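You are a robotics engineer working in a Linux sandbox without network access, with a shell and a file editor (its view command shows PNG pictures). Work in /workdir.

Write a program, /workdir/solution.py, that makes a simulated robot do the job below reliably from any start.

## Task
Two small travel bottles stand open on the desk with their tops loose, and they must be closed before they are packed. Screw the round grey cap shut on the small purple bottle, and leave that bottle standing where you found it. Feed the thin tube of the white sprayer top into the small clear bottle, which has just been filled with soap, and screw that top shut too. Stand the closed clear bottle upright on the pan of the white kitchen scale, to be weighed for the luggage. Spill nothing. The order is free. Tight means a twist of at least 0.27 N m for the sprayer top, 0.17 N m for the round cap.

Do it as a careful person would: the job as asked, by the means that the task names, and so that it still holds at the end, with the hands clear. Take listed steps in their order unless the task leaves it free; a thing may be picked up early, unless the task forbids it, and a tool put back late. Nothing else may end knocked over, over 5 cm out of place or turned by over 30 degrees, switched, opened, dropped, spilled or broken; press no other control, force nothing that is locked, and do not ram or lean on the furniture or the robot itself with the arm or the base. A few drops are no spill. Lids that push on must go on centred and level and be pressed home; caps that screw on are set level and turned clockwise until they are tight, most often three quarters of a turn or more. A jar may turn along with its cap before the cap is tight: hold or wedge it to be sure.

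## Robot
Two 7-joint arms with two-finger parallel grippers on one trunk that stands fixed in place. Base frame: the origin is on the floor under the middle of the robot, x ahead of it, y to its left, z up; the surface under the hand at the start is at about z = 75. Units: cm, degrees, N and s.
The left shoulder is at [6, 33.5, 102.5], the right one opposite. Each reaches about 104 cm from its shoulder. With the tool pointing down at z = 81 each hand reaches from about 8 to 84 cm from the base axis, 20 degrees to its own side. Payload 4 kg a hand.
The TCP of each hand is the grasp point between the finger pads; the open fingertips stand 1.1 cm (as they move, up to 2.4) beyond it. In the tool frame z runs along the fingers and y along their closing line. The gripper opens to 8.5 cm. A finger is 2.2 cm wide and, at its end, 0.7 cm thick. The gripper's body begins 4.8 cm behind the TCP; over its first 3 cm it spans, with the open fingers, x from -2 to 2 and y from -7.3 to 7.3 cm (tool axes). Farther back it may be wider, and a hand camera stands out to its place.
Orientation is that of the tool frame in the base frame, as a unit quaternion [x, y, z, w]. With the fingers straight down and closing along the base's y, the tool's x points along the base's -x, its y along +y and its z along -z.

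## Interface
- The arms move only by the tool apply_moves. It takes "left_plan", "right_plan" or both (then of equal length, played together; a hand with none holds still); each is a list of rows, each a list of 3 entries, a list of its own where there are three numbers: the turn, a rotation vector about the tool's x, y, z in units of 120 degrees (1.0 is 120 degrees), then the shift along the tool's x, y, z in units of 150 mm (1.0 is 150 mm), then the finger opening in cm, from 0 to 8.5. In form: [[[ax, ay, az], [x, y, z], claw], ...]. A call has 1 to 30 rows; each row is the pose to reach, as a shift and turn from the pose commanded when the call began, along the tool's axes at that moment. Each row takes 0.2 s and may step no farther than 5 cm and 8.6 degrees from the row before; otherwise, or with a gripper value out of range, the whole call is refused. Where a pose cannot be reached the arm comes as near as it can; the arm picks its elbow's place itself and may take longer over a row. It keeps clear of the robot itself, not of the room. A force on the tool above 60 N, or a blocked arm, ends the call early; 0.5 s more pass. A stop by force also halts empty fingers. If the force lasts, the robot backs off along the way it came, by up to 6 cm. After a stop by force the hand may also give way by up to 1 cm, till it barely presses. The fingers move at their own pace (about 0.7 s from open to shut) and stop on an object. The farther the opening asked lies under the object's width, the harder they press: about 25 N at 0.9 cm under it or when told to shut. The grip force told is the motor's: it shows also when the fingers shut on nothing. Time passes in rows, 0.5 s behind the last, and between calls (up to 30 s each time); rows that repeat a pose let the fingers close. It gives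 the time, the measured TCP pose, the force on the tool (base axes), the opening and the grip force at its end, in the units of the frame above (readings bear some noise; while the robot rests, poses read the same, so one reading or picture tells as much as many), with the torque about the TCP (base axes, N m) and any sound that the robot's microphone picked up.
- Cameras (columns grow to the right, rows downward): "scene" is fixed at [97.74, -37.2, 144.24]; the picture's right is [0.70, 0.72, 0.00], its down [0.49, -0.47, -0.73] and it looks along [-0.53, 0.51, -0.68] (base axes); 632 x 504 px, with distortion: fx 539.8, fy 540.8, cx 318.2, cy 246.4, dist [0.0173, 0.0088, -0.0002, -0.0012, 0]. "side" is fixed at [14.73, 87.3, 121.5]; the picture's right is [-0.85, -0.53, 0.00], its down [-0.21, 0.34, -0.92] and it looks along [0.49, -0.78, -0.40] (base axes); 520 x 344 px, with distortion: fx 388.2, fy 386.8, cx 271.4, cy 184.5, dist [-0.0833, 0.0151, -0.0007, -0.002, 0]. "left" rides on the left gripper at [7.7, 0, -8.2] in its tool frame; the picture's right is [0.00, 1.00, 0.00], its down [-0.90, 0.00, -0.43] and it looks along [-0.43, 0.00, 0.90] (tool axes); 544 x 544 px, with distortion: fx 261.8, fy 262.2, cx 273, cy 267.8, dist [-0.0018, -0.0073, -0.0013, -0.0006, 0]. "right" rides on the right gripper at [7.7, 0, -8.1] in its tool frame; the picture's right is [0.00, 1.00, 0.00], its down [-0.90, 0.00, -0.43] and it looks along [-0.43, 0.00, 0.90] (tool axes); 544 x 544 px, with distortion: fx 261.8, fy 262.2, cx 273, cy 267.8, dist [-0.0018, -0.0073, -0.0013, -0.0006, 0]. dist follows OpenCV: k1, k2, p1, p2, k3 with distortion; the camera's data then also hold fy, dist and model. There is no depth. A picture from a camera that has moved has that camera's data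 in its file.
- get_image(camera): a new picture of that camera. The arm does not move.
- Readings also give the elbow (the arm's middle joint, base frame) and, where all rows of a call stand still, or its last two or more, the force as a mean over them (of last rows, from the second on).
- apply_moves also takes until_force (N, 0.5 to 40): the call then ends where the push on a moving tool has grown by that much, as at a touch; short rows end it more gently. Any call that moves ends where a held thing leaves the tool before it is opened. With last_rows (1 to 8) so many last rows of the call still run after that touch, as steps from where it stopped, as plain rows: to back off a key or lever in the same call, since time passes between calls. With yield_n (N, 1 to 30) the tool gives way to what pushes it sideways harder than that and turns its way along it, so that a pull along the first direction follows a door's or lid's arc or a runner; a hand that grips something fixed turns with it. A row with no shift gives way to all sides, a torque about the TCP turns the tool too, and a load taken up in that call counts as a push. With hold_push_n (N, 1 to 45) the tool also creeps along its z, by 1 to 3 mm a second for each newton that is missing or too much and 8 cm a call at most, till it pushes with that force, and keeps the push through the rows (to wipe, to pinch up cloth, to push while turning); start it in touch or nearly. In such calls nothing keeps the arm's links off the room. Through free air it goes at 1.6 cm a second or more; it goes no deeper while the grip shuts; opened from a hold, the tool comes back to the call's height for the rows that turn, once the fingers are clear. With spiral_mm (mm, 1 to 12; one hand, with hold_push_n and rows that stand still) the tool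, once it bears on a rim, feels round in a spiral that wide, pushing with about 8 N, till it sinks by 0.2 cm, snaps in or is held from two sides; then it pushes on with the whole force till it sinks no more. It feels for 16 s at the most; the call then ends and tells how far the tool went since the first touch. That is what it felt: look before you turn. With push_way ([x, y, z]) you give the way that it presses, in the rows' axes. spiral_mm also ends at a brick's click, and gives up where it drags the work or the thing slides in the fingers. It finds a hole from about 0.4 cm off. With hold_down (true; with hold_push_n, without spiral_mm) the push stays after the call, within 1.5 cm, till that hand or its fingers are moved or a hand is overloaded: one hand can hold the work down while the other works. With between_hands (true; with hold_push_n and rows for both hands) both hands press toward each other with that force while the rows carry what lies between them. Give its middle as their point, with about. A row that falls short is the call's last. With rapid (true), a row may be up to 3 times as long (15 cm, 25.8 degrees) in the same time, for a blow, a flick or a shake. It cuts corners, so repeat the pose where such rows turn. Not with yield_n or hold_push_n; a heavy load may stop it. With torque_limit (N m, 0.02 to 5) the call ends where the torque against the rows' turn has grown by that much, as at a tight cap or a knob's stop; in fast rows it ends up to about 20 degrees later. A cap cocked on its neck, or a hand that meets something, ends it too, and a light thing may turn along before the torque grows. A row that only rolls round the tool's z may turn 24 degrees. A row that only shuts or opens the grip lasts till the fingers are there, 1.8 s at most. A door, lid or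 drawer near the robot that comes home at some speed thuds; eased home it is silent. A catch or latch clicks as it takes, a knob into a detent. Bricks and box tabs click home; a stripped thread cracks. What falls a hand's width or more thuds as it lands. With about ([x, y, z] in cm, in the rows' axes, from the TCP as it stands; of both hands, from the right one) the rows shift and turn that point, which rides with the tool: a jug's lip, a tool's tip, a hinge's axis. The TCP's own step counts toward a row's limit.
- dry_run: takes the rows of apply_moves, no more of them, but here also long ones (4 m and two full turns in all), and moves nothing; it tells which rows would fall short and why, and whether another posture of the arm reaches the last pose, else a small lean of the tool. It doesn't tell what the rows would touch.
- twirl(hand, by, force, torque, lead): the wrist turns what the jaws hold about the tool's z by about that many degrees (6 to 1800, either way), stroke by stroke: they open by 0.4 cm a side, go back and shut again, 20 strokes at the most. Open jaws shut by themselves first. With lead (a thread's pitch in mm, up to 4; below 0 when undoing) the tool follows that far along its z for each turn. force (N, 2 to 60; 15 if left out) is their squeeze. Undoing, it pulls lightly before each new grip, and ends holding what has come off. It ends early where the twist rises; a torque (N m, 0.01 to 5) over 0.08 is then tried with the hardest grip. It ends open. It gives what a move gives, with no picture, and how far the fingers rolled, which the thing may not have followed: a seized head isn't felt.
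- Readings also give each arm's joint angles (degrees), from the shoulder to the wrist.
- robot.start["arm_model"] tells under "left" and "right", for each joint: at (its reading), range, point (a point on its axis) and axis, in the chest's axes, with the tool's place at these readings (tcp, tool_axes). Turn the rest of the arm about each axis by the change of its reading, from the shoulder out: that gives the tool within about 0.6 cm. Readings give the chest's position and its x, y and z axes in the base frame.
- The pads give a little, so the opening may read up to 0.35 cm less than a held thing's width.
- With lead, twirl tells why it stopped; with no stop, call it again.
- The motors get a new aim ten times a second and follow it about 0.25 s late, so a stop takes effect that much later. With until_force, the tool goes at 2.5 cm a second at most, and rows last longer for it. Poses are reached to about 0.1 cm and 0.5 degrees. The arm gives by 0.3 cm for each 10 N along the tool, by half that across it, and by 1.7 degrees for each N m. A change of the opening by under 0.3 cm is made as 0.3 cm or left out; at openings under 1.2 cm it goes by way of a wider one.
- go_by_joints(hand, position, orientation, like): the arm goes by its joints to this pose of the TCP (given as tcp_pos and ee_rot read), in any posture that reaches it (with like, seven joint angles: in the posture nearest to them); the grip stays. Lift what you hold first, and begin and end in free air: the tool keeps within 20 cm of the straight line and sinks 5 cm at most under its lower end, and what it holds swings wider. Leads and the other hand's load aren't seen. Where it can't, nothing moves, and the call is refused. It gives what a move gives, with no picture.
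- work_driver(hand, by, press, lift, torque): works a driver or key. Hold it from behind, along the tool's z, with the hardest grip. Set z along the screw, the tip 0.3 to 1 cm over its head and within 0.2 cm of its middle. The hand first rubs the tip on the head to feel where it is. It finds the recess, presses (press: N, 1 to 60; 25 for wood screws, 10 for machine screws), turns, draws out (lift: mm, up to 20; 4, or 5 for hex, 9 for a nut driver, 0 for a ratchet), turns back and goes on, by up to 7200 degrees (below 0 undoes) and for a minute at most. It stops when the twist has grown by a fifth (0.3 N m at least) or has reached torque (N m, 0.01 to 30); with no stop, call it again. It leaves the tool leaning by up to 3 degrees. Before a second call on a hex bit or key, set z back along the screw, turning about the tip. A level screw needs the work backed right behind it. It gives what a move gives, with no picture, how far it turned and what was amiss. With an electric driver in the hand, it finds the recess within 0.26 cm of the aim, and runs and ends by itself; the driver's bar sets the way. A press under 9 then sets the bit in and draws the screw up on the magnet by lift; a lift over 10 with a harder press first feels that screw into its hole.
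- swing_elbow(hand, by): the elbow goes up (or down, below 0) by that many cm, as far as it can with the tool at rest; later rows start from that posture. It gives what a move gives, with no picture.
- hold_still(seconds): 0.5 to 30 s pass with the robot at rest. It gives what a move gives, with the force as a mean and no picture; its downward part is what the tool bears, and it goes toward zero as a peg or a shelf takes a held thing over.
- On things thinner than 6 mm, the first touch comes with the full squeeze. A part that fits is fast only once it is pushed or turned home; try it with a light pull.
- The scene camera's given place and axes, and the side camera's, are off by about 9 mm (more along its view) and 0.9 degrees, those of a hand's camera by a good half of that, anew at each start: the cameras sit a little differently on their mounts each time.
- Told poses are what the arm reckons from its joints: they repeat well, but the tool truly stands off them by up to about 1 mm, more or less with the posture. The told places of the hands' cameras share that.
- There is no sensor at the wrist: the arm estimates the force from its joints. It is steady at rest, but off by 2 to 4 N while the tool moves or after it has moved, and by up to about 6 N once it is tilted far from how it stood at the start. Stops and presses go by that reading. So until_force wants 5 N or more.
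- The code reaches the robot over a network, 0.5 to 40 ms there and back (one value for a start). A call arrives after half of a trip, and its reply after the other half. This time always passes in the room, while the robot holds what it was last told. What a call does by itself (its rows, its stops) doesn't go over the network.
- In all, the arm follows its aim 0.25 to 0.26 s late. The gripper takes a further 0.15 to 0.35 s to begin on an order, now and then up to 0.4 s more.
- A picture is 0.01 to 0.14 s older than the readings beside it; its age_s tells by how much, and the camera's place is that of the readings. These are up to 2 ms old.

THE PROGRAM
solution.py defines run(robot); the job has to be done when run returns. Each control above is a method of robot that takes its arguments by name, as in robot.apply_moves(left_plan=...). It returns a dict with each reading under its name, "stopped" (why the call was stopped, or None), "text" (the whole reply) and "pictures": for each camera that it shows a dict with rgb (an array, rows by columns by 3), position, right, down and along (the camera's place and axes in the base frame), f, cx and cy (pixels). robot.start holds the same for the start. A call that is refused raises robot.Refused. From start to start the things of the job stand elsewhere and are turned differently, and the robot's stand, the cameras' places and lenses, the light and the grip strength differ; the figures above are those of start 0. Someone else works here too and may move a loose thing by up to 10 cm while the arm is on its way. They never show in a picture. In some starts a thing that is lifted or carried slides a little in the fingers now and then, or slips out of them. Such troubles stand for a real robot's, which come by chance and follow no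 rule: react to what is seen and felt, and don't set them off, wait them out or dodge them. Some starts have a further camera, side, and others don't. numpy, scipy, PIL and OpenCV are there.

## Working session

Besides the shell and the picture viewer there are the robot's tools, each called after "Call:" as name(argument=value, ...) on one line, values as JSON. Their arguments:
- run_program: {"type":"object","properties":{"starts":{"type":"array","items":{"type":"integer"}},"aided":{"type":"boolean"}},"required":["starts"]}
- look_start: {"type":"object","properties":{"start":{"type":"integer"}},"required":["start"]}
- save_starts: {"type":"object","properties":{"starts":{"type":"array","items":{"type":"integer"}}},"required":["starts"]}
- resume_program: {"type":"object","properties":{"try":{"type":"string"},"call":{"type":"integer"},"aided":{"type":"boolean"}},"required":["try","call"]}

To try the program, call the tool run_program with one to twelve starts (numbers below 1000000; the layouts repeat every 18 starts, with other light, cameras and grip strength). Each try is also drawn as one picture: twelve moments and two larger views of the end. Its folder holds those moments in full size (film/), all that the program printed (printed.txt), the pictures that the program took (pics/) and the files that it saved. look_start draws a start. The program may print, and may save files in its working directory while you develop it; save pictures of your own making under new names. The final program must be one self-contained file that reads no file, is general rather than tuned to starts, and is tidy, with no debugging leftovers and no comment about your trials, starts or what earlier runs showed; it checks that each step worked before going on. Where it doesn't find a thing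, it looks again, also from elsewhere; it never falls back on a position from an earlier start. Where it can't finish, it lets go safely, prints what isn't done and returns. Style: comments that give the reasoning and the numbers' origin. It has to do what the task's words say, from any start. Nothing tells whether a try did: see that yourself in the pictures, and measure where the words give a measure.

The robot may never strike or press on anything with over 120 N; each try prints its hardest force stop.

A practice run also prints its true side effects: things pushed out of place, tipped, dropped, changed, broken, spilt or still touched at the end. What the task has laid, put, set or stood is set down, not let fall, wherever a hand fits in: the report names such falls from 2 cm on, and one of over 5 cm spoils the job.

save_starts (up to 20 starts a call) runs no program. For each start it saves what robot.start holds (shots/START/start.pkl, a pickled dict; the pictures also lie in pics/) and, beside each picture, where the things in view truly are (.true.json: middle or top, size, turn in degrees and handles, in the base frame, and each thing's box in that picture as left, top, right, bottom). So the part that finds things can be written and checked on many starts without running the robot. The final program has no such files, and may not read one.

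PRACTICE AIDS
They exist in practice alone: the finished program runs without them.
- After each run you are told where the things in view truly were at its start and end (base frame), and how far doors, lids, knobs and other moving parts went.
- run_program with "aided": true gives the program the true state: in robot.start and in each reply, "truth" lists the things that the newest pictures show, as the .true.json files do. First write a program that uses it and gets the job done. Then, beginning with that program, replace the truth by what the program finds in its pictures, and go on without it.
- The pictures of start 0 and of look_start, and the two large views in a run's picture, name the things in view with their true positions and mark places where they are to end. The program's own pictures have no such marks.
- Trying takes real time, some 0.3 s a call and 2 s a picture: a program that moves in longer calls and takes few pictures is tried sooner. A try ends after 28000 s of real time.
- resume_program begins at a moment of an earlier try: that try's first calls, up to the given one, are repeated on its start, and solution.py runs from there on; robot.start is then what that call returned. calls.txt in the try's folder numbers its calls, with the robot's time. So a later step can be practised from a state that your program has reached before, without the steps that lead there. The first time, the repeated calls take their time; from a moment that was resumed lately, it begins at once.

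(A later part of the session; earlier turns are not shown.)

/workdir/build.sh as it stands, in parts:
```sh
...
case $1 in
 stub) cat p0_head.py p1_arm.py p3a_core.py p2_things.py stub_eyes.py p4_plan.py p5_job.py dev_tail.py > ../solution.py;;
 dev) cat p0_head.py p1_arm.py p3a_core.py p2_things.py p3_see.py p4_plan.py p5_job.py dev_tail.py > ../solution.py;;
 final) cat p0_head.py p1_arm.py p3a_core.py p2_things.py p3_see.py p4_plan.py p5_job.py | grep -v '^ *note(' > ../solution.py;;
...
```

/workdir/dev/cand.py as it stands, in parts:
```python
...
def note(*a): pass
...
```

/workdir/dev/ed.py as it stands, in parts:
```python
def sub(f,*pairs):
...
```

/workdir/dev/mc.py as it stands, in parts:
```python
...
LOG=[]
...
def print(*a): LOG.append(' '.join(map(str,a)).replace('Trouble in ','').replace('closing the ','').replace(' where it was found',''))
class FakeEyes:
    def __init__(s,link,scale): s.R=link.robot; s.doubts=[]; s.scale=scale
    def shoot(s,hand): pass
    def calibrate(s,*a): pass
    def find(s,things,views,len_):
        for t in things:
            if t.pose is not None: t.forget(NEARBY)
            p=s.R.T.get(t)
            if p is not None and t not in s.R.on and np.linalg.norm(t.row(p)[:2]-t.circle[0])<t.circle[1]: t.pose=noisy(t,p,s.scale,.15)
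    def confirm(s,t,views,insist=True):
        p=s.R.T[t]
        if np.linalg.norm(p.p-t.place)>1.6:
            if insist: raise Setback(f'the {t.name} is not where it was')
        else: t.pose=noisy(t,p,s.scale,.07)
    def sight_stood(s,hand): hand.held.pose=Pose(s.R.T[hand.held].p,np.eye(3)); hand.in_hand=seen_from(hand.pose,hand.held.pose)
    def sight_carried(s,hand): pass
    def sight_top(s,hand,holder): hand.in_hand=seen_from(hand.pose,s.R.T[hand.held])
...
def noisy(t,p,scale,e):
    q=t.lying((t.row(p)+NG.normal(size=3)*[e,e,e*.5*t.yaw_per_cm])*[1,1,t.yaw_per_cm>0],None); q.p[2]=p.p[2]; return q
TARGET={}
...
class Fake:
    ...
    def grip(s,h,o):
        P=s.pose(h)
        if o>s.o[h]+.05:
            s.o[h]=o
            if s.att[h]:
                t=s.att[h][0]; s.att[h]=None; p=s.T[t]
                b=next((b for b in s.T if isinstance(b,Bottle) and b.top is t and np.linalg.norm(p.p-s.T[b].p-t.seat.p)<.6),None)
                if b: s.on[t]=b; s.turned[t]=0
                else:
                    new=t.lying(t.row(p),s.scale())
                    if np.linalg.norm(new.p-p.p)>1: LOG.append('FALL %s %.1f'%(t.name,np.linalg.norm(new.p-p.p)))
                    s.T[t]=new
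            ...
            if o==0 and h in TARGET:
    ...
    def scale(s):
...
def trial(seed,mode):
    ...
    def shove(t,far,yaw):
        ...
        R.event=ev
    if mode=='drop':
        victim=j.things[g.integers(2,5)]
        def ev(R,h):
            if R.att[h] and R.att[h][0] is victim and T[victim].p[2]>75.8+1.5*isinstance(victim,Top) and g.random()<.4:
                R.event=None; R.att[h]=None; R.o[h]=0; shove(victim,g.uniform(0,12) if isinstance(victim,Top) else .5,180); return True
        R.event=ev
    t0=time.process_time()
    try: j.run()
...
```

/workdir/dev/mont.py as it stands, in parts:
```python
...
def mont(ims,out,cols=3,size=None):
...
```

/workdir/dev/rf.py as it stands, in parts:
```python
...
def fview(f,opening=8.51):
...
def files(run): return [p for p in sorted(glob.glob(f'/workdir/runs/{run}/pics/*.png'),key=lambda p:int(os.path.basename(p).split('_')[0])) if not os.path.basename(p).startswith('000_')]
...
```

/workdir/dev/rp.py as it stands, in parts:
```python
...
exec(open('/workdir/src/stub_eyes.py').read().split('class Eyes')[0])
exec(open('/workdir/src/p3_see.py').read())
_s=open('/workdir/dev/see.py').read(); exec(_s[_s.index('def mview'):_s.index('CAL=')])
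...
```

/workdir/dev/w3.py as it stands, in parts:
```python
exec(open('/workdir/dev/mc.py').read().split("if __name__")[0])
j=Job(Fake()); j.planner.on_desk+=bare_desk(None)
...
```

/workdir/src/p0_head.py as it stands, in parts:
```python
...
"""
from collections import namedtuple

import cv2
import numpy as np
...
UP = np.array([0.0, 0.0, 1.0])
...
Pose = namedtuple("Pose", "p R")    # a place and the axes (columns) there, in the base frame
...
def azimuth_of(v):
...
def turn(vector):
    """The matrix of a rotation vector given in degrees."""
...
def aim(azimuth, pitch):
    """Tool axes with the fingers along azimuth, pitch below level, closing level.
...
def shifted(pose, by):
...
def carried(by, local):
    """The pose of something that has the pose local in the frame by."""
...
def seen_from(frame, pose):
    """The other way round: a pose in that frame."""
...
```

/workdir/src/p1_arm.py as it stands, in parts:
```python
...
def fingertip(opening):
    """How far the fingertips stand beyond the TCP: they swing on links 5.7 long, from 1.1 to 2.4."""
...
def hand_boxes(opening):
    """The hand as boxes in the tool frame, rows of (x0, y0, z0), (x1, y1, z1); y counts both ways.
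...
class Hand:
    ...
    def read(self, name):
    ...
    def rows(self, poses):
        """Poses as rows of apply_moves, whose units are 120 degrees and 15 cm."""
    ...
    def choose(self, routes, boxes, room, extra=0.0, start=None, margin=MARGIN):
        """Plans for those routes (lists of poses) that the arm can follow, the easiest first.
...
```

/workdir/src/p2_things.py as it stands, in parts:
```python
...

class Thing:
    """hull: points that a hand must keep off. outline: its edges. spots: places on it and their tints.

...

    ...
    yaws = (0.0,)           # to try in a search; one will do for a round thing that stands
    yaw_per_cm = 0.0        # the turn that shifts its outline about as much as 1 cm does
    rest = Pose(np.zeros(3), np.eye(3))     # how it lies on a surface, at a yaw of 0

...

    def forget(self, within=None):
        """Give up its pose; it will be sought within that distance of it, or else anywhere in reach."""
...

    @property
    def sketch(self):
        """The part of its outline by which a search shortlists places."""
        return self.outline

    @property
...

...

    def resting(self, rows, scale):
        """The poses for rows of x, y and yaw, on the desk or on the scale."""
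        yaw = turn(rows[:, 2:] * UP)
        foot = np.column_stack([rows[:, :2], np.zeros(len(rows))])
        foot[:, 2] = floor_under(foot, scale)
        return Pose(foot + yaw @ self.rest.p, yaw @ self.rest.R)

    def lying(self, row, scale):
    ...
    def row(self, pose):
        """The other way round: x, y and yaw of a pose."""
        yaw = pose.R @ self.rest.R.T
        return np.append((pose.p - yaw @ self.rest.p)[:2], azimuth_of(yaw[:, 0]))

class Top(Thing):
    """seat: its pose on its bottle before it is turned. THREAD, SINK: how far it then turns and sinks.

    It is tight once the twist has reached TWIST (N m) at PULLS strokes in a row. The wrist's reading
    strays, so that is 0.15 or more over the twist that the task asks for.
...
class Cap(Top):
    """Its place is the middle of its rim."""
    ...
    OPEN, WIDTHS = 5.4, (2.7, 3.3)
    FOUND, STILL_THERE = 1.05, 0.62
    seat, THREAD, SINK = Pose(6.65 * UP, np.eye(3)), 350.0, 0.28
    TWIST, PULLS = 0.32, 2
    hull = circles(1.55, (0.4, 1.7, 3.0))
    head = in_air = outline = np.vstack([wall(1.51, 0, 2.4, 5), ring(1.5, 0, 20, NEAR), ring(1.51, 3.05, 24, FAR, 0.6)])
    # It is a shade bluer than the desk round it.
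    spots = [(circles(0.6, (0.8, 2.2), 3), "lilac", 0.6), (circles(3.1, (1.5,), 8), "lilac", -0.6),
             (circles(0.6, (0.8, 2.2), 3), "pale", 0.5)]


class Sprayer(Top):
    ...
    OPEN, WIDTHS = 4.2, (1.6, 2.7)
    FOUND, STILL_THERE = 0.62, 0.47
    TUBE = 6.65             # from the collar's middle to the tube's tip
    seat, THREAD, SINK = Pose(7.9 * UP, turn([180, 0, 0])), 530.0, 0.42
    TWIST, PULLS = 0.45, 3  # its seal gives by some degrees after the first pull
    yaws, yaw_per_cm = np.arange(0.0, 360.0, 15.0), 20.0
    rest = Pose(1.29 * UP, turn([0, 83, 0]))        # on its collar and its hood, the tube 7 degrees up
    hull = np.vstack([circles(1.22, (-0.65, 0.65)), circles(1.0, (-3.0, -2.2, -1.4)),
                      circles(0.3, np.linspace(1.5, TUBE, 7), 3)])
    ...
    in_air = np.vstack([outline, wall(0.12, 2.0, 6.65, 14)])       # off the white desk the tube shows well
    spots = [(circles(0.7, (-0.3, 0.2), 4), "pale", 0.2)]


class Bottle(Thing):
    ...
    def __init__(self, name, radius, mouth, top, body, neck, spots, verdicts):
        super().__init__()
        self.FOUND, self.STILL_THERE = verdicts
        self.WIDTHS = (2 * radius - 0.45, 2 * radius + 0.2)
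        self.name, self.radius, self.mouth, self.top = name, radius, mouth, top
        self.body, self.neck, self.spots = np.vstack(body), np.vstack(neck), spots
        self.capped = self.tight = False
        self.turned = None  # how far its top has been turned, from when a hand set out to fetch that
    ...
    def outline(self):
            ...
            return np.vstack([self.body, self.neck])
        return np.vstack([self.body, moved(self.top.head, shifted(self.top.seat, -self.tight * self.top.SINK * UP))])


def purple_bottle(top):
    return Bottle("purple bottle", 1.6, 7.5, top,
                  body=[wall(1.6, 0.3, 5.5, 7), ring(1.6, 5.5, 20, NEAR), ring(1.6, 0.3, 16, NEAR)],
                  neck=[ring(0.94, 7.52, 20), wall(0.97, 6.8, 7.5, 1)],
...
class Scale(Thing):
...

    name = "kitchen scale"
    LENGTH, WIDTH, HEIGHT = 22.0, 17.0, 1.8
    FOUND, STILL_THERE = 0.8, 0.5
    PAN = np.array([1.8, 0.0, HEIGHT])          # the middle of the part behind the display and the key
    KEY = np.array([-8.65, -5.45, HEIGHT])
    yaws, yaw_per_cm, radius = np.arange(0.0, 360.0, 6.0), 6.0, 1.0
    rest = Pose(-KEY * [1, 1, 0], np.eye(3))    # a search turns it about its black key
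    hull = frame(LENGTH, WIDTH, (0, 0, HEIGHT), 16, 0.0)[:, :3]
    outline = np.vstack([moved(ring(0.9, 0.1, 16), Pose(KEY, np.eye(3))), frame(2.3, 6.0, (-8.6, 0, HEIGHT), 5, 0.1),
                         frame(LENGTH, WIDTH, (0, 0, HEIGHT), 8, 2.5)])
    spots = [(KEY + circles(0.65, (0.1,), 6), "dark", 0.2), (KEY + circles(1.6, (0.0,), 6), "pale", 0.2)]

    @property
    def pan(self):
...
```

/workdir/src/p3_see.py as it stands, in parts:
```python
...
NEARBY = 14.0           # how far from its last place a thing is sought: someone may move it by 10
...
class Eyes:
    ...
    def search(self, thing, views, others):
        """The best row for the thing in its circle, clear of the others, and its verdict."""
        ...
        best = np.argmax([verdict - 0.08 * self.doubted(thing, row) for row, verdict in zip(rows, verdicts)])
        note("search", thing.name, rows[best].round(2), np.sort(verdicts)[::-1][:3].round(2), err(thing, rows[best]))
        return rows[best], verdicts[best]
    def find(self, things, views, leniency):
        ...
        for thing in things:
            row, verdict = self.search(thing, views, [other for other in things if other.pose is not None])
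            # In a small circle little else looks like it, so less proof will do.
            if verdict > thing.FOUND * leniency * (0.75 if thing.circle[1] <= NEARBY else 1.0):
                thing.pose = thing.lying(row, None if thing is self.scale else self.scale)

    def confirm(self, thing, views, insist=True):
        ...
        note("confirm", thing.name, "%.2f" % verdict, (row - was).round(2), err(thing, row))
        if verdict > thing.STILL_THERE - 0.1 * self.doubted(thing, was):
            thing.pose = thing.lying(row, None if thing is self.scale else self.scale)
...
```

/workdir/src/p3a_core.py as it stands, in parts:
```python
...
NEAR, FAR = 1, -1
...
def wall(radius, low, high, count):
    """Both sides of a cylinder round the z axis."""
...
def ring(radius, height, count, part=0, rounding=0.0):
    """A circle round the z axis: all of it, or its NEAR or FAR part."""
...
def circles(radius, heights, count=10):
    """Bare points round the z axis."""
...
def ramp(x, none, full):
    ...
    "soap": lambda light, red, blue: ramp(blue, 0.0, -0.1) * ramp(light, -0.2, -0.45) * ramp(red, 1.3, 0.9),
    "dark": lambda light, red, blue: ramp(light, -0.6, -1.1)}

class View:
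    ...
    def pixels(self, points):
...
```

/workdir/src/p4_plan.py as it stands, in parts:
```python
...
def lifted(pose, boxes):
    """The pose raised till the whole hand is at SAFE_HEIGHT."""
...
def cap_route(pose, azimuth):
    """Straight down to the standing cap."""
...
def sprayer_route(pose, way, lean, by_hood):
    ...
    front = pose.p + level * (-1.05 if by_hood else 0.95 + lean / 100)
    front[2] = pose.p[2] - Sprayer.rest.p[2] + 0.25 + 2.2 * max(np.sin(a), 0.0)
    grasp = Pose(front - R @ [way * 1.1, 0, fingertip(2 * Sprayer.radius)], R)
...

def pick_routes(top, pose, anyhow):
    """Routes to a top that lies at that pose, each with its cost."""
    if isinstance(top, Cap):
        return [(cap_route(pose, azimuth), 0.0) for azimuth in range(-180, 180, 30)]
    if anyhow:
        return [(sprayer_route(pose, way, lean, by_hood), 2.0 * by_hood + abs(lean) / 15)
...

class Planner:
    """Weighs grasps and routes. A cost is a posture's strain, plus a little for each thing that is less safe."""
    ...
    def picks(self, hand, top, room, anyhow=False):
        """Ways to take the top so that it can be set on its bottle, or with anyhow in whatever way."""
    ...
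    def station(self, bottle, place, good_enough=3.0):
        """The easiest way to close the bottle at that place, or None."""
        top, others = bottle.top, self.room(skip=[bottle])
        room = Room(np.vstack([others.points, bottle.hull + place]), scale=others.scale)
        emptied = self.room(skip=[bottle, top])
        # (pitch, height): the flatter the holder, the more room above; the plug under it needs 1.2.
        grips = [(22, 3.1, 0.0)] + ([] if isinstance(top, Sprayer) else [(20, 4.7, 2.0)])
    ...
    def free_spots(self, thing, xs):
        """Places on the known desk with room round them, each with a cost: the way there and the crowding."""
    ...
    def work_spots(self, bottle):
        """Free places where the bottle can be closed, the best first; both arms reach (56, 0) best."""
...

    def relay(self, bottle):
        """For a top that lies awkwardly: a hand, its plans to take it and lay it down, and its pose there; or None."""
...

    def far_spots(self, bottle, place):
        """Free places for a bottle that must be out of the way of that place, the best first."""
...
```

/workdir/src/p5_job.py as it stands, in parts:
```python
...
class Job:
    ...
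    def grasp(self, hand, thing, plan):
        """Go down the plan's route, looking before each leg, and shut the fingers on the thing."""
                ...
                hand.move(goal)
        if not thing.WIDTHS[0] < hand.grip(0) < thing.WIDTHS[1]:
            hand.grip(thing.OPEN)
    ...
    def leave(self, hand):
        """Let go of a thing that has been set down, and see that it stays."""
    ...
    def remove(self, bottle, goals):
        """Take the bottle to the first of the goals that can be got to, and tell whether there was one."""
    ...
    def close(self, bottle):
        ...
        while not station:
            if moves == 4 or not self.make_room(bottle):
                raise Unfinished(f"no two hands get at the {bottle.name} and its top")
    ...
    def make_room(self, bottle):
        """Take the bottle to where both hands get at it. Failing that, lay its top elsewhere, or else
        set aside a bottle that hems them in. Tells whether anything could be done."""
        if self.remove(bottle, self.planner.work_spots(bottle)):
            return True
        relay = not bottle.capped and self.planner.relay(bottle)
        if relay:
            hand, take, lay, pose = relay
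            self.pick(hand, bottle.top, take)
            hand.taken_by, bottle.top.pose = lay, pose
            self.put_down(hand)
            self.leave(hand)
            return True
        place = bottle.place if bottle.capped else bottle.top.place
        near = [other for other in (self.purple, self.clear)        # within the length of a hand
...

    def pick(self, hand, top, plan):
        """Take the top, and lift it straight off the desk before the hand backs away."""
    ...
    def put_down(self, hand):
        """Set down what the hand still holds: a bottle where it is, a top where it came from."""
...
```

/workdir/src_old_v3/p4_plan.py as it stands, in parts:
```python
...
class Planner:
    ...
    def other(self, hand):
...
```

```bash
cd /workdir; cat > dev/v1.py <<'E'
exec(open('/workdir/dev/rf.py').read())
sys.path.insert(0,'/workdir/dev'); from mont import mont
def crops(run,place,lo,hi,n=8,r=3.5):
    out=[]
    for f in files(run):
        k=int(os.path.basename(f).split('_')[0])
        if not lo<=k<=hi: continue
        v=fview(f); u=v.pixels(np.array(place)); d=(np.array(place)-v.camera.p)@v.camera.R[:,2]
        if d>3 and 30<u[0]<514 and 30<u[1]<420:
            s=int(r/d*262); im=cv2.getRectSubPix(v.rgb[:,:,::-1].copy(),(2*s,2*s),tuple(map(float,u))); out.append(cv2.resize(im,(220,220),interpolation=cv2.INTER_CUBIC))
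    return out[:n]
if __name__=='__main__':
    a=crops('039_start148',[53.4,-21.5,76.5],80,145,10); b=crops('039_start149',[65.9,-11.7,79],160,300,10,6)
    mont([cv2.convertScaleAbs(i,alpha=1.4) for i in a+b],'/workdir/dev/o1.png',5)
E
python dev/v1.py
```

```text
(no output)
```

View /workdir/dev/o1.png

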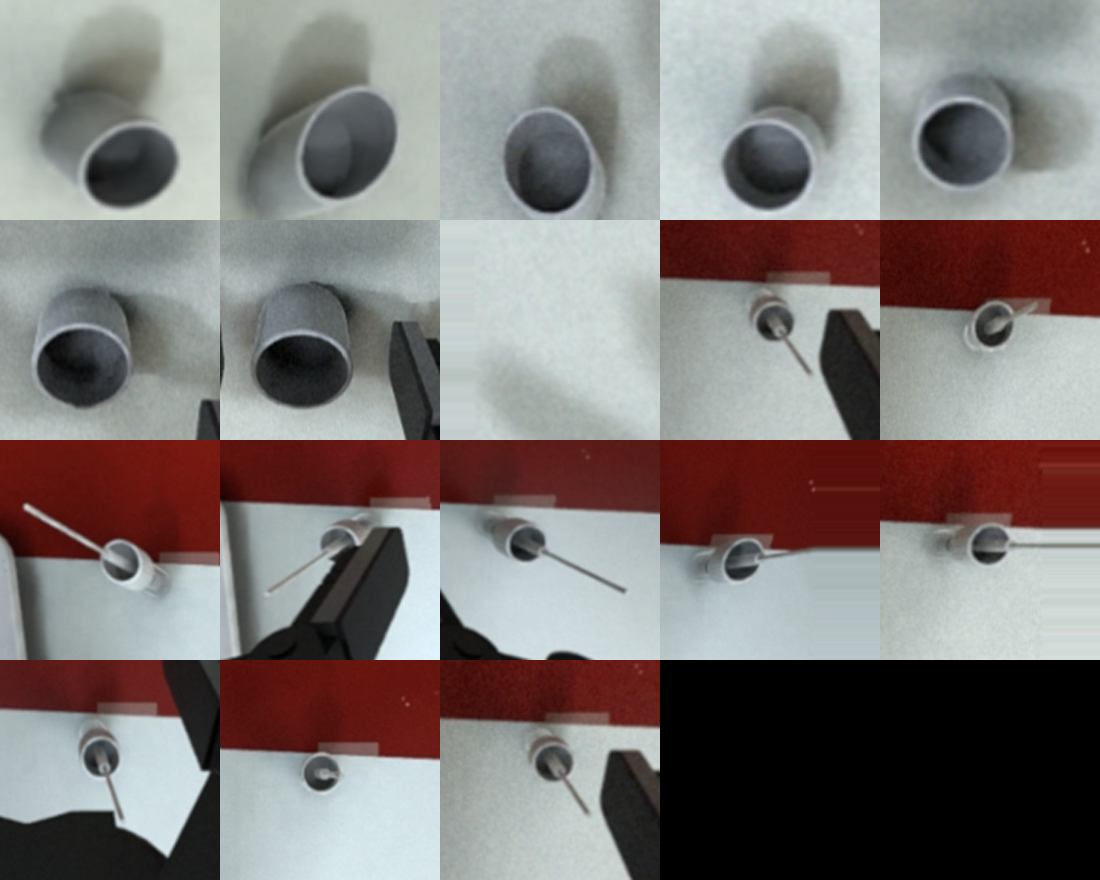

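```bash
cd /workdir; cp -r src src_old_v5; cat dev/ed.py; cat > dev/ed1.py <<'E'
import sys; sys.path.insert(0,'/workdir/dev'); from ed import *
import re
s=open('/workdir/src/p2_things.py').read()
a=s.index('class Thing:'); b=s.index('    def forget(self')
s=s[:a]+'''class Lie:
    """A way in which a thing rests, and how it then looks.

    outline: its edges; a search shortlists places by sketch, a part of them. spots: places on it and their tints.
    verdicts: the least that a search of the desk and a close look must give; they lie between what the thing
    itself scores and what anything else on the desk does. rest: its pose on a surface at a yaw of 0.
    yaw_per_cm: the turn that shifts its outline about as much as 1 cm does; 0 for a round thing on its end.
    """

    def __init__(self, outline, spots, verdicts, rest=Pose(np.zeros(3), np.eye(3)), yaw_per_cm=0.0, sketch=None):
        self.outline, self.sketch, self.spots = outline, outline if sketch is None else sketch, spots
        self.found, self.still_there = verdicts
        self.rest, self.yaw_per_cm = rest, yaw_per_cm
        self.yaws = np.arange(0.0, 360.0, min(yaw_per_cm, 15.0) or 360.0)      # to try in a search


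class Thing:
    """hull: points that a hand must keep off. lies: the proper one first, each a quarter turn from the one before.

    OPEN: how far the fingers open for it. WIDTHS: between these the opening reads when they hold it.
    """

    REACH = 96.0            # from the robot's axis: farther out no hand could take it

    def __init__(self):
        self.pose = None    # while it is not known, or sits on a bottle
        self.circle = (np.zeros(2), self.REACH)     # where to search for it
        self.upset = 0      # by how many quarter turns it lies wrong,
        self.touched = False    # as it may once fingers have shut on it

'''+s[b:]
open('/workdir/src/p2_things.py','w').write(s)
sub('p2_things.py',
('''    @property
    def sketch(self):
        """The part of its outline by which a search shortlists places."""
        return self.outline
''','''    @property
    def lie(self):
        return self.lies[self.upset]
'''),
('''        yaw = turn(rows[:, 2:] * UP)
''','''        yaw, rest = turn(rows[:, 2:] * UP), self.lie.rest
'''),
('Pose(foot + yaw @ self.rest.p, yaw @ self.rest.R)','Pose(foot + yaw @ rest.p, yaw @ rest.R)'),
('pose.R @ self.rest.R.T','pose.R @ self.lie.rest.R.T'),
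('yaw @ self.rest.p)[:2]','yaw @ self.lie.rest.p)[:2]'),
('''    """seat: its pose on its bottle before it is turned. THREAD, SINK: how far it then turns and sinks.
''','''    """seat: its pose on its bottle before it is turned. THREAD, SINK: how far it then turns and sinks.
    head, in_air: its outline on the bottle and in a hand. MIDDLE: where on its axis the pads are to take it.
'''),
('''    FOUND, STILL_THERE = 1.05, 0.62
''','''    MIDDLE = 1.52
'''),
('''    head = in_air = outline = np''','''    head = in_air = np'''),
('''    spots = [(circles(0.6, (0.8, 2.2), 3), "lilac", 0.6), (circles(3.1, (1.5,), 8), "lilac", -0.6),
             (circles(0.6, (0.8, 2.2), 3), "pale", 0.5)]
''','''    upright = Lie(head, [(circles(0.6, (0.8, 2.2), 3), "lilac", 0.6), (circles(3.1, (1.5,), 8), "lilac", -0.6),
                         (circles(0.6, (0.8, 2.2), 3), "pale", 0.5)], (1.05, 0.62))
    on_side = Lie(np.vstack([wall(1.51, 0, 2.4, 6), ring(1.5, 0, 16, NEAR), ring(1.51, 3.05, 20, FAR, 0.6)]),
                  [(circles(0.4, (1.52,), 3), "pale", 0.5), (circles(0.6, (1.0, 2.2), 3), "lilac", 0.6)], (1.05, 0.62),
                  Pose(np.array([1.52, 0.0, 1.52]), turn([0, -90, 0])), 35.0)
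    upturned = Lie(np.vstack([wall(1.51, 0, 2.4, 4), ring(1.32, 0, 20), ring(1.51, 3.05, 16, NEAR, 0.6)]),
                   [(circles(0.7, (0.0,), 6), "hollow", 0.6), (circles(3.1, (1.5,), 8), "hollow", -0.6)], (1.05, 0.62),
                   Pose(3.05 * UP, turn([180, 0, 0])))
    lies = [upright, on_side, upturned]
'''),
('''    FOUND, STILL_THERE = 0.62, 0.47
''','''    MIDDLE = 0.0
'''),
('''    yaws, yaw_per_cm = np.arange(0.0, 360.0, 15.0), 20.0
    rest = Pose(1.29 * UP, turn([0, 83, 0]))        # on its collar and its hood, the tube 7 degrees up
''',''),
('''    spots = [(circles(0.7, (-0.3, 0.2), 4), "pale", 0.2)]
''','''    # It lies on its collar and its hood, with the tube 7 degrees up.
    on_side = Lie(outline, [(circles(0.7, (-0.3, 0.2), 4), "pale", 0.2)], (0.62, 0.47),
                  Pose(1.29 * UP, turn([0, 83, 0])), 20.0, sketch)
    on_hood = Lie(np.vstack([wall(1.24, -0.6, 0.6, 2), ring(1.0, 0.67, 16), wall(0.9, -2.9, -0.8, 3),
                             wall(0.12, 2.0, 6.6, 8)]),
                  [(circles(0.7, (0.6,), 6), "hollow", 0.3)], (0.62, 0.47), Pose(3.05 * UP, np.eye(3)))
    lies = [on_side, on_hood]
'''),
('''        self.FOUND, self.STILL_THERE = verdicts
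''',''),
('''        self.body, self.neck, self.spots = np.vstack(body), np.vstack(neck), spots
''','''        self.body, self.neck, self.spots, self.verdicts = np.vstack(body), np.vstack(neck), spots, verdicts
'''),
('''-self.tight * self.top.SINK * UP))])
''','''-self.tight * self.top.SINK * UP))])

    @property
    def lies(self):
        return [Lie(self.outline, self.spots, self.verdicts)]
'''),
('''    FOUND, STILL_THERE = 0.8, 0.5
''',''),
('''    yaws, yaw_per_cm, radius = np.arange(0.0, 360.0, 6.0), 6.0, 1.0
    rest = Pose(-KEY * [1, 1, 0], np.eye(3))    # a search turns it about its black key
''',''),
('''    name = "kitchen scale"
''','''    name = "kitchen scale"
'''),
('''(0.0,), 6), "pale", 0.2)]
''','''(0.0,), 6), "pale", 0.2)]
    lies = [Lie(outline, spots, (0.8, 0.5), Pose(-KEY * [1, 1, 0], np.eye(3)), 6.0)]    # a search turns it about its key
'''))
sub('p3a_core.py',('''    "dark": lambda''','''    "hollow": lambda light, red, blue: ramp(light, -0.4, -0.8) * ramp(red, 0.45, 0.25),
    "dark": lambda'''))
s=open('/workdir/src/p3_see.py').read()
for k in('spots','yaws','yaw_per_cm','sketch','outline'): s=re.sub(r'\bthing\.%s\b'%k,'thing.lie.'+k,s)
open('/workdir/src/p3_see.py','w').write(s)
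sub('p3_see.py',
('thing.STILL_THERE','thing.lie.still_there'),
('''            row, verdict = self.search(thing, views, [other for other in things if other.pose is not None])
            # In a small circle little else looks like it, so less proof will do.
            if verdict > thing.FOUND * leniency * (0.75 if thing.circle[1] <= NEARBY else 1.0):
                thing.pose''','''            others, finds = [other for other in things if other.pose is not None], []
            for upset in range(len(thing.lies) if thing.touched else 1):
                thing.upset = upset
                row, verdict = self.search(thing, views, others)
                finds.append((verdict / thing.lie.found, upset, row))
            proof, thing.upset, row = max(finds)
            # In a small circle little else looks like it, so less proof will do.
            if proof > leniency * (0.75 if thing.circle[1] <= NEARBY else 1.0):
                thing.pose'''),
('note("search", thing.name,','note("search", thing.name, thing.upset,'))
sub('p4_plan.py',
('Sprayer.rest.p[2]','Sprayer.on_side.rest.p[2]'),
('''def pick_routes(top, pose, anyhow):
    """Routes to a top that lies at that pose, each with its cost."""
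    if isinstance(top, Cap):
        return [(cap_route(pose, azimuth), 0.0) for azimuth in range(-180, 180, 30)]
''','''def slant_route(grasp):
    """Down, and at last along the fingers, to a grasp on a top."""
    near = shifted(grasp, -3.0 * grasp.R[:, 2] + 1.5 * UP)
    return [lifted(shifted(near, -2.0 * grasp.R[:, 2]), hand_boxes(Cap.OPEN)), near, grasp]


def pick_routes(top, pose, anyhow):
    """Routes to a top that lies at that pose, each with its cost; the handiest first."""
    if top.upset:
        # From a pitch of 35 to 125 is a quarter turn, and at both the plug and the camera just clear the desk.
        # So do the pads, if the top's middle is no more than 0.6 behind the fingertips.
        yaw, middle = top.row(pose)[2], pose.p + top.MIDDLE * pose.R[:, 2]
        tools = [aim(yaw + aside, pitch) for aside in range(0, 360, 180 if top.lie.yaw_per_cm else 30)
                 for pitch in (35, 125, 80)]
        return [(slant_route(Pose(middle - (fingertip(2 * top.radius) - 0.6) * R[:, 2], R)), 0.0) for R in tools]
    if isinstance(top, Cap):
        return [(cap_route(pose, azimuth), 0.0) for azimuth in range(0, 360, 30)]
'''),
('''        top, others = bottle.top, self.room(skip=[bottle])
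''','''        top, others = bottle.top, self.room(skip=[bottle])
        if top.upset and not bottle.capped:
            return None
'''))
s=open('/workdir/src/p4_plan.py').read()
a=s.index('    def relay(self'); b=s.index('    def far_spots')
s=s[:a]+'''    def relay(self, bottle, upset):
        """How to give the bottle's top a handy place in that lie: a hand, its plans to take it and to lay
        it down, and its pose there; or None."""
        top = bottle.top
        room, emptied, boxes = self.room(), self.room(skip=[top]), hand_boxes(top.OPEN)
        takes = [(hand, take) for hand in self.hands for take in self.picks(hand, top, room, anyhow=True)[:12]]
        with supposed(top, upset=upset):
            yaws = range(-60, 61, 20) if top.lie.yaw_per_cm else (0,)
            spots = [(spot, yaw, cost) for spot, cost in self.free_spots(top, range(52, 77, 4)) for yaw in yaws]
            poses = [top.lying(np.append(spot[:2], yaw), None) for spot, yaw, _ in spots]
            routes = [pick_routes(top, pose, False)[0][0] for pose in poses]
        handy = [plan for hand in self.hands for plan in hand.choose(routes, boxes, emptied, [s[2] for s in spots])]
        for plan in sorted(handy, key=lambda plan: plan.cost)[:12]:
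            pose, ways = poses[plan.index], []
            for hand, take in takes:
                # A top is round, so it may come down rolled about its own axis.
                grip = seen_from(top.pose, take.route[-1])
                grasps = [carried(Pose(pose.p, pose.R @ turn(roll * UP)), grip) for roll in range(0, 360, 30)]
                lays = hand.choose([slant_route(g) for g in grasps if abs(g.R[2, 1]) < 0.1], boxes, emptied)
                ways += [(take.cost + lay.cost, hand, take, lay) for lay in lays]
            with supposed(top, upset=upset, pose=pose):
                if ways and (upset or self.station(bottle, bottle.place) or self.work_spots(bottle)):
                    return (*min(ways, key=lambda way: way[0])[1:], pose)
        return None

'''+s[b:]
s=s.replace('''class Planner:''','''@contextmanager
def supposed(thing, **states):
    """Within this the thing is taken to be in those states."""
    real = {name: getattr(thing, name) for name in states}
    vars(thing).update(states)
    try:
        yield
    finally:
        vars(thing).update(real)


class Planner:''')
open('/workdir/src/p4_plan.py','w').write(s)
sub('p0_head.py',('from collections import namedtuple\n','from collections import namedtuple\nfrom contextlib import contextmanager\n'))
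sub('p5_job.py',
('''        if not thing.WIDTHS[0] < hand.grip(0)''','''        thing.touched = True
        if not thing.WIDTHS[0] < hand.grip(0)'''),
('moves == 4','moves == 6'),
('''        """Take the bottle to where both hands get at it. Failing that, lay its top elsewhere, or else
        set aside a bottle that hems them in. Tells whether anything could be done."""
        if self.remove(bottle, self.planner.work_spots(bottle)):
            return True
        relay = not bottle.capped and self.planner.relay(bottle)
        if relay:
            hand, take, lay, pose = relay
            self.pick(hand, bottle.top, take)
            hand.taken_by, bottle.top.pose = lay, pose
            self.put_down(hand)
            self.leave(hand)
            return True
''','''        """Turn a top that has fallen the wrong way, or take the bottle to where both hands get at it. Failing that,
        lay its top elsewhere, or else set aside a bottle that hems them in. Tells whether anything could be done."""
        upset = 0 if bottle.capped else bottle.top.upset
        if self.relay(bottle, upset - 1) if upset else self.remove(bottle, self.planner.work_spots(bottle)):
            return True
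        if not bottle.capped and self.relay(bottle, upset):
            return True
'''),
('''    def pick(self, hand, top, plan):''','''    def relay(self, bottle, upset):
        """Lay the bottle's top down in a handier place, in that lie. Tells whether there was a way."""
        way, top = self.planner.relay(bottle, upset), bottle.top
        if way:
            hand, take, lay, pose = way
            self.pick(hand, top, take)
            hand.taken_by, top.pose, top.upset = lay, pose, upset
            self.put_down(hand)
            self.leave(hand)
        return bool(way)

    def pick(self, hand, top, plan):'''))
E
python dev/ed1.py; grep -n "\.radius" src/*.py | grep -v "bottle\.\|top\.\|Cap\.\|Sprayer\." ; ./build.sh dev
```

```text
def sub(f,*pairs):
    f='/workdir/src/'+f; s=open(f).read()
    for a,b in pairs:
        assert s.count(a)==1,(f,a,s.count(a))
        s=s.replace(a,b)
    open(f,'w').write(s)
def cut(f,a,b,new):
    f='/workdir/src/'+f; s=open(f).read(); assert s.count(a)==1,(a,s.count(a)); i=s.index(a); j=s.index(b,i+1) if b else len(s)
    open(f,'w').write(s[:i]+new+s[j:])
src/p2_things.py:133:        self.name, self.radius, self.mouth, self.top = name, radius, mouth, top
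src/p2_things.py:140:        own = circles(self.radius, np.linspace(0.5, self.mouth, 8))
src/p3_see.py:154:                places = places[np.linalg.norm(places[:, :2] - other.place[:2], axis=1) > other.radius + 0.5]
src/p5_job.py:432:            height = foot[2] - floor_under(foot, self.scale, hand.held.radius)
```

```bash
cd /workdir; python - <<'E'
s=open('dev/mc.py').read()
def r(a,b):
    global s
    assert s.count(a)==1,(a,s.count(a)); s=s.replace(a,b)
r("            p=s.R.T.get(t)\n","            p=s.R.T.get(t); t.upset=upset_of(t,p)\n")
r("t.yaw_per_cm])*[1,1,t.yaw_per_cm>0]","t.lie.yaw_per_cm])*[1,1,t.lie.yaw_per_cm>0]")
r("class FakeEyes:","def upset_of(t,p): return int(np.argmin([abs(l.rest.R[2,2]-p.R[2,2]) for l in t.lies]))\ndef square(t,p):\n    z=p.R[:,2]; l=t.lie; yaw=azimuth_of(z)-azimuth_of(l.rest.R[:,2]) if l.yaw_per_cm and isinstance(t,Top) else azimuth_of(p.R[:,0]) if isinstance(t,Scale) else 0\n    return t.row(Pose(p.p,turn(yaw*UP)@l.rest.R))\nclass FakeEyes:")
r("        if np.linalg.norm(p.p-t.place)>1.6:","        if np.linalg.norm(p.p-t.place)>1.6 or upset_of(t,p)!=t.upset:")
r("                    new=t.lying(t.row(p),s.scale())\n","                    with supposed(t,upset=upset_of(t,p)): new=t.lying(square(t,p),s.scale())\n                    if new.R[:,2]@p.R[:,2]<.98 and isinstance(t,Top): LOG.append('ASKEW')\n")
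r("(-3,0)","(-3,.3)")
r("    if mode=='drop':\n        victim=j.things[g.integers(2,5)]","    if mode in('drop','upset'):\n        victim=j.things[g.integers(2,5)] if mode=='drop' else [j.cap,j.cap,j.sprayer][seed%3]; U=0 if mode=='drop' else [1,2,1][seed%3]")
r("R.o[h]=0; shove(victim,g.uniform(0,12) if isinstance(victim,Top) else .5,180); return True","R.o[h]=0\n                with supposed(victim,upset=U): shove(victim,g.uniform(0,12) if isinstance(victim,Top) else .5,180)\n                return True")
open('dev/mc.py','w').write(s)
E
time python dev/mc.py upset 0 12
```

```text
5 FAIL n336 70s ki[54 24] pu[ 53 -26] cl[80 -4] sp[72  0] ro[57 -7] sprayer top->[ 69.  -6. 109.]  ['clear bottle: the right hand was stopped: the thing left the tool', 'clear bottle: no two hands get at the clear bottle and its top', 'clear bottle: no two hands get at the clear bottle and its top', 'standing the clear bottle on the scale: it is not closed', 'standing the clear bottle on the scale: it is not closed', 'Not done: clear bottle (no two hands get at the clear bottle and its top)', 'Not done: standing the clear bottle on the scale (it is not closed)']
7 ok n216 14s ki[54 28] pu[ 51 -15] cl[ 88 -26] sp[72 -6] ro[ 57 -12] round cap->[ 51. -15. -20.] {('r', 'purple bottle'): 75} ['purple bottle: the right hand was stopped: the thing left the tool']
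11 of 12
real	2m4.609s
user	3m47.273s
sys	0m0.716s
```

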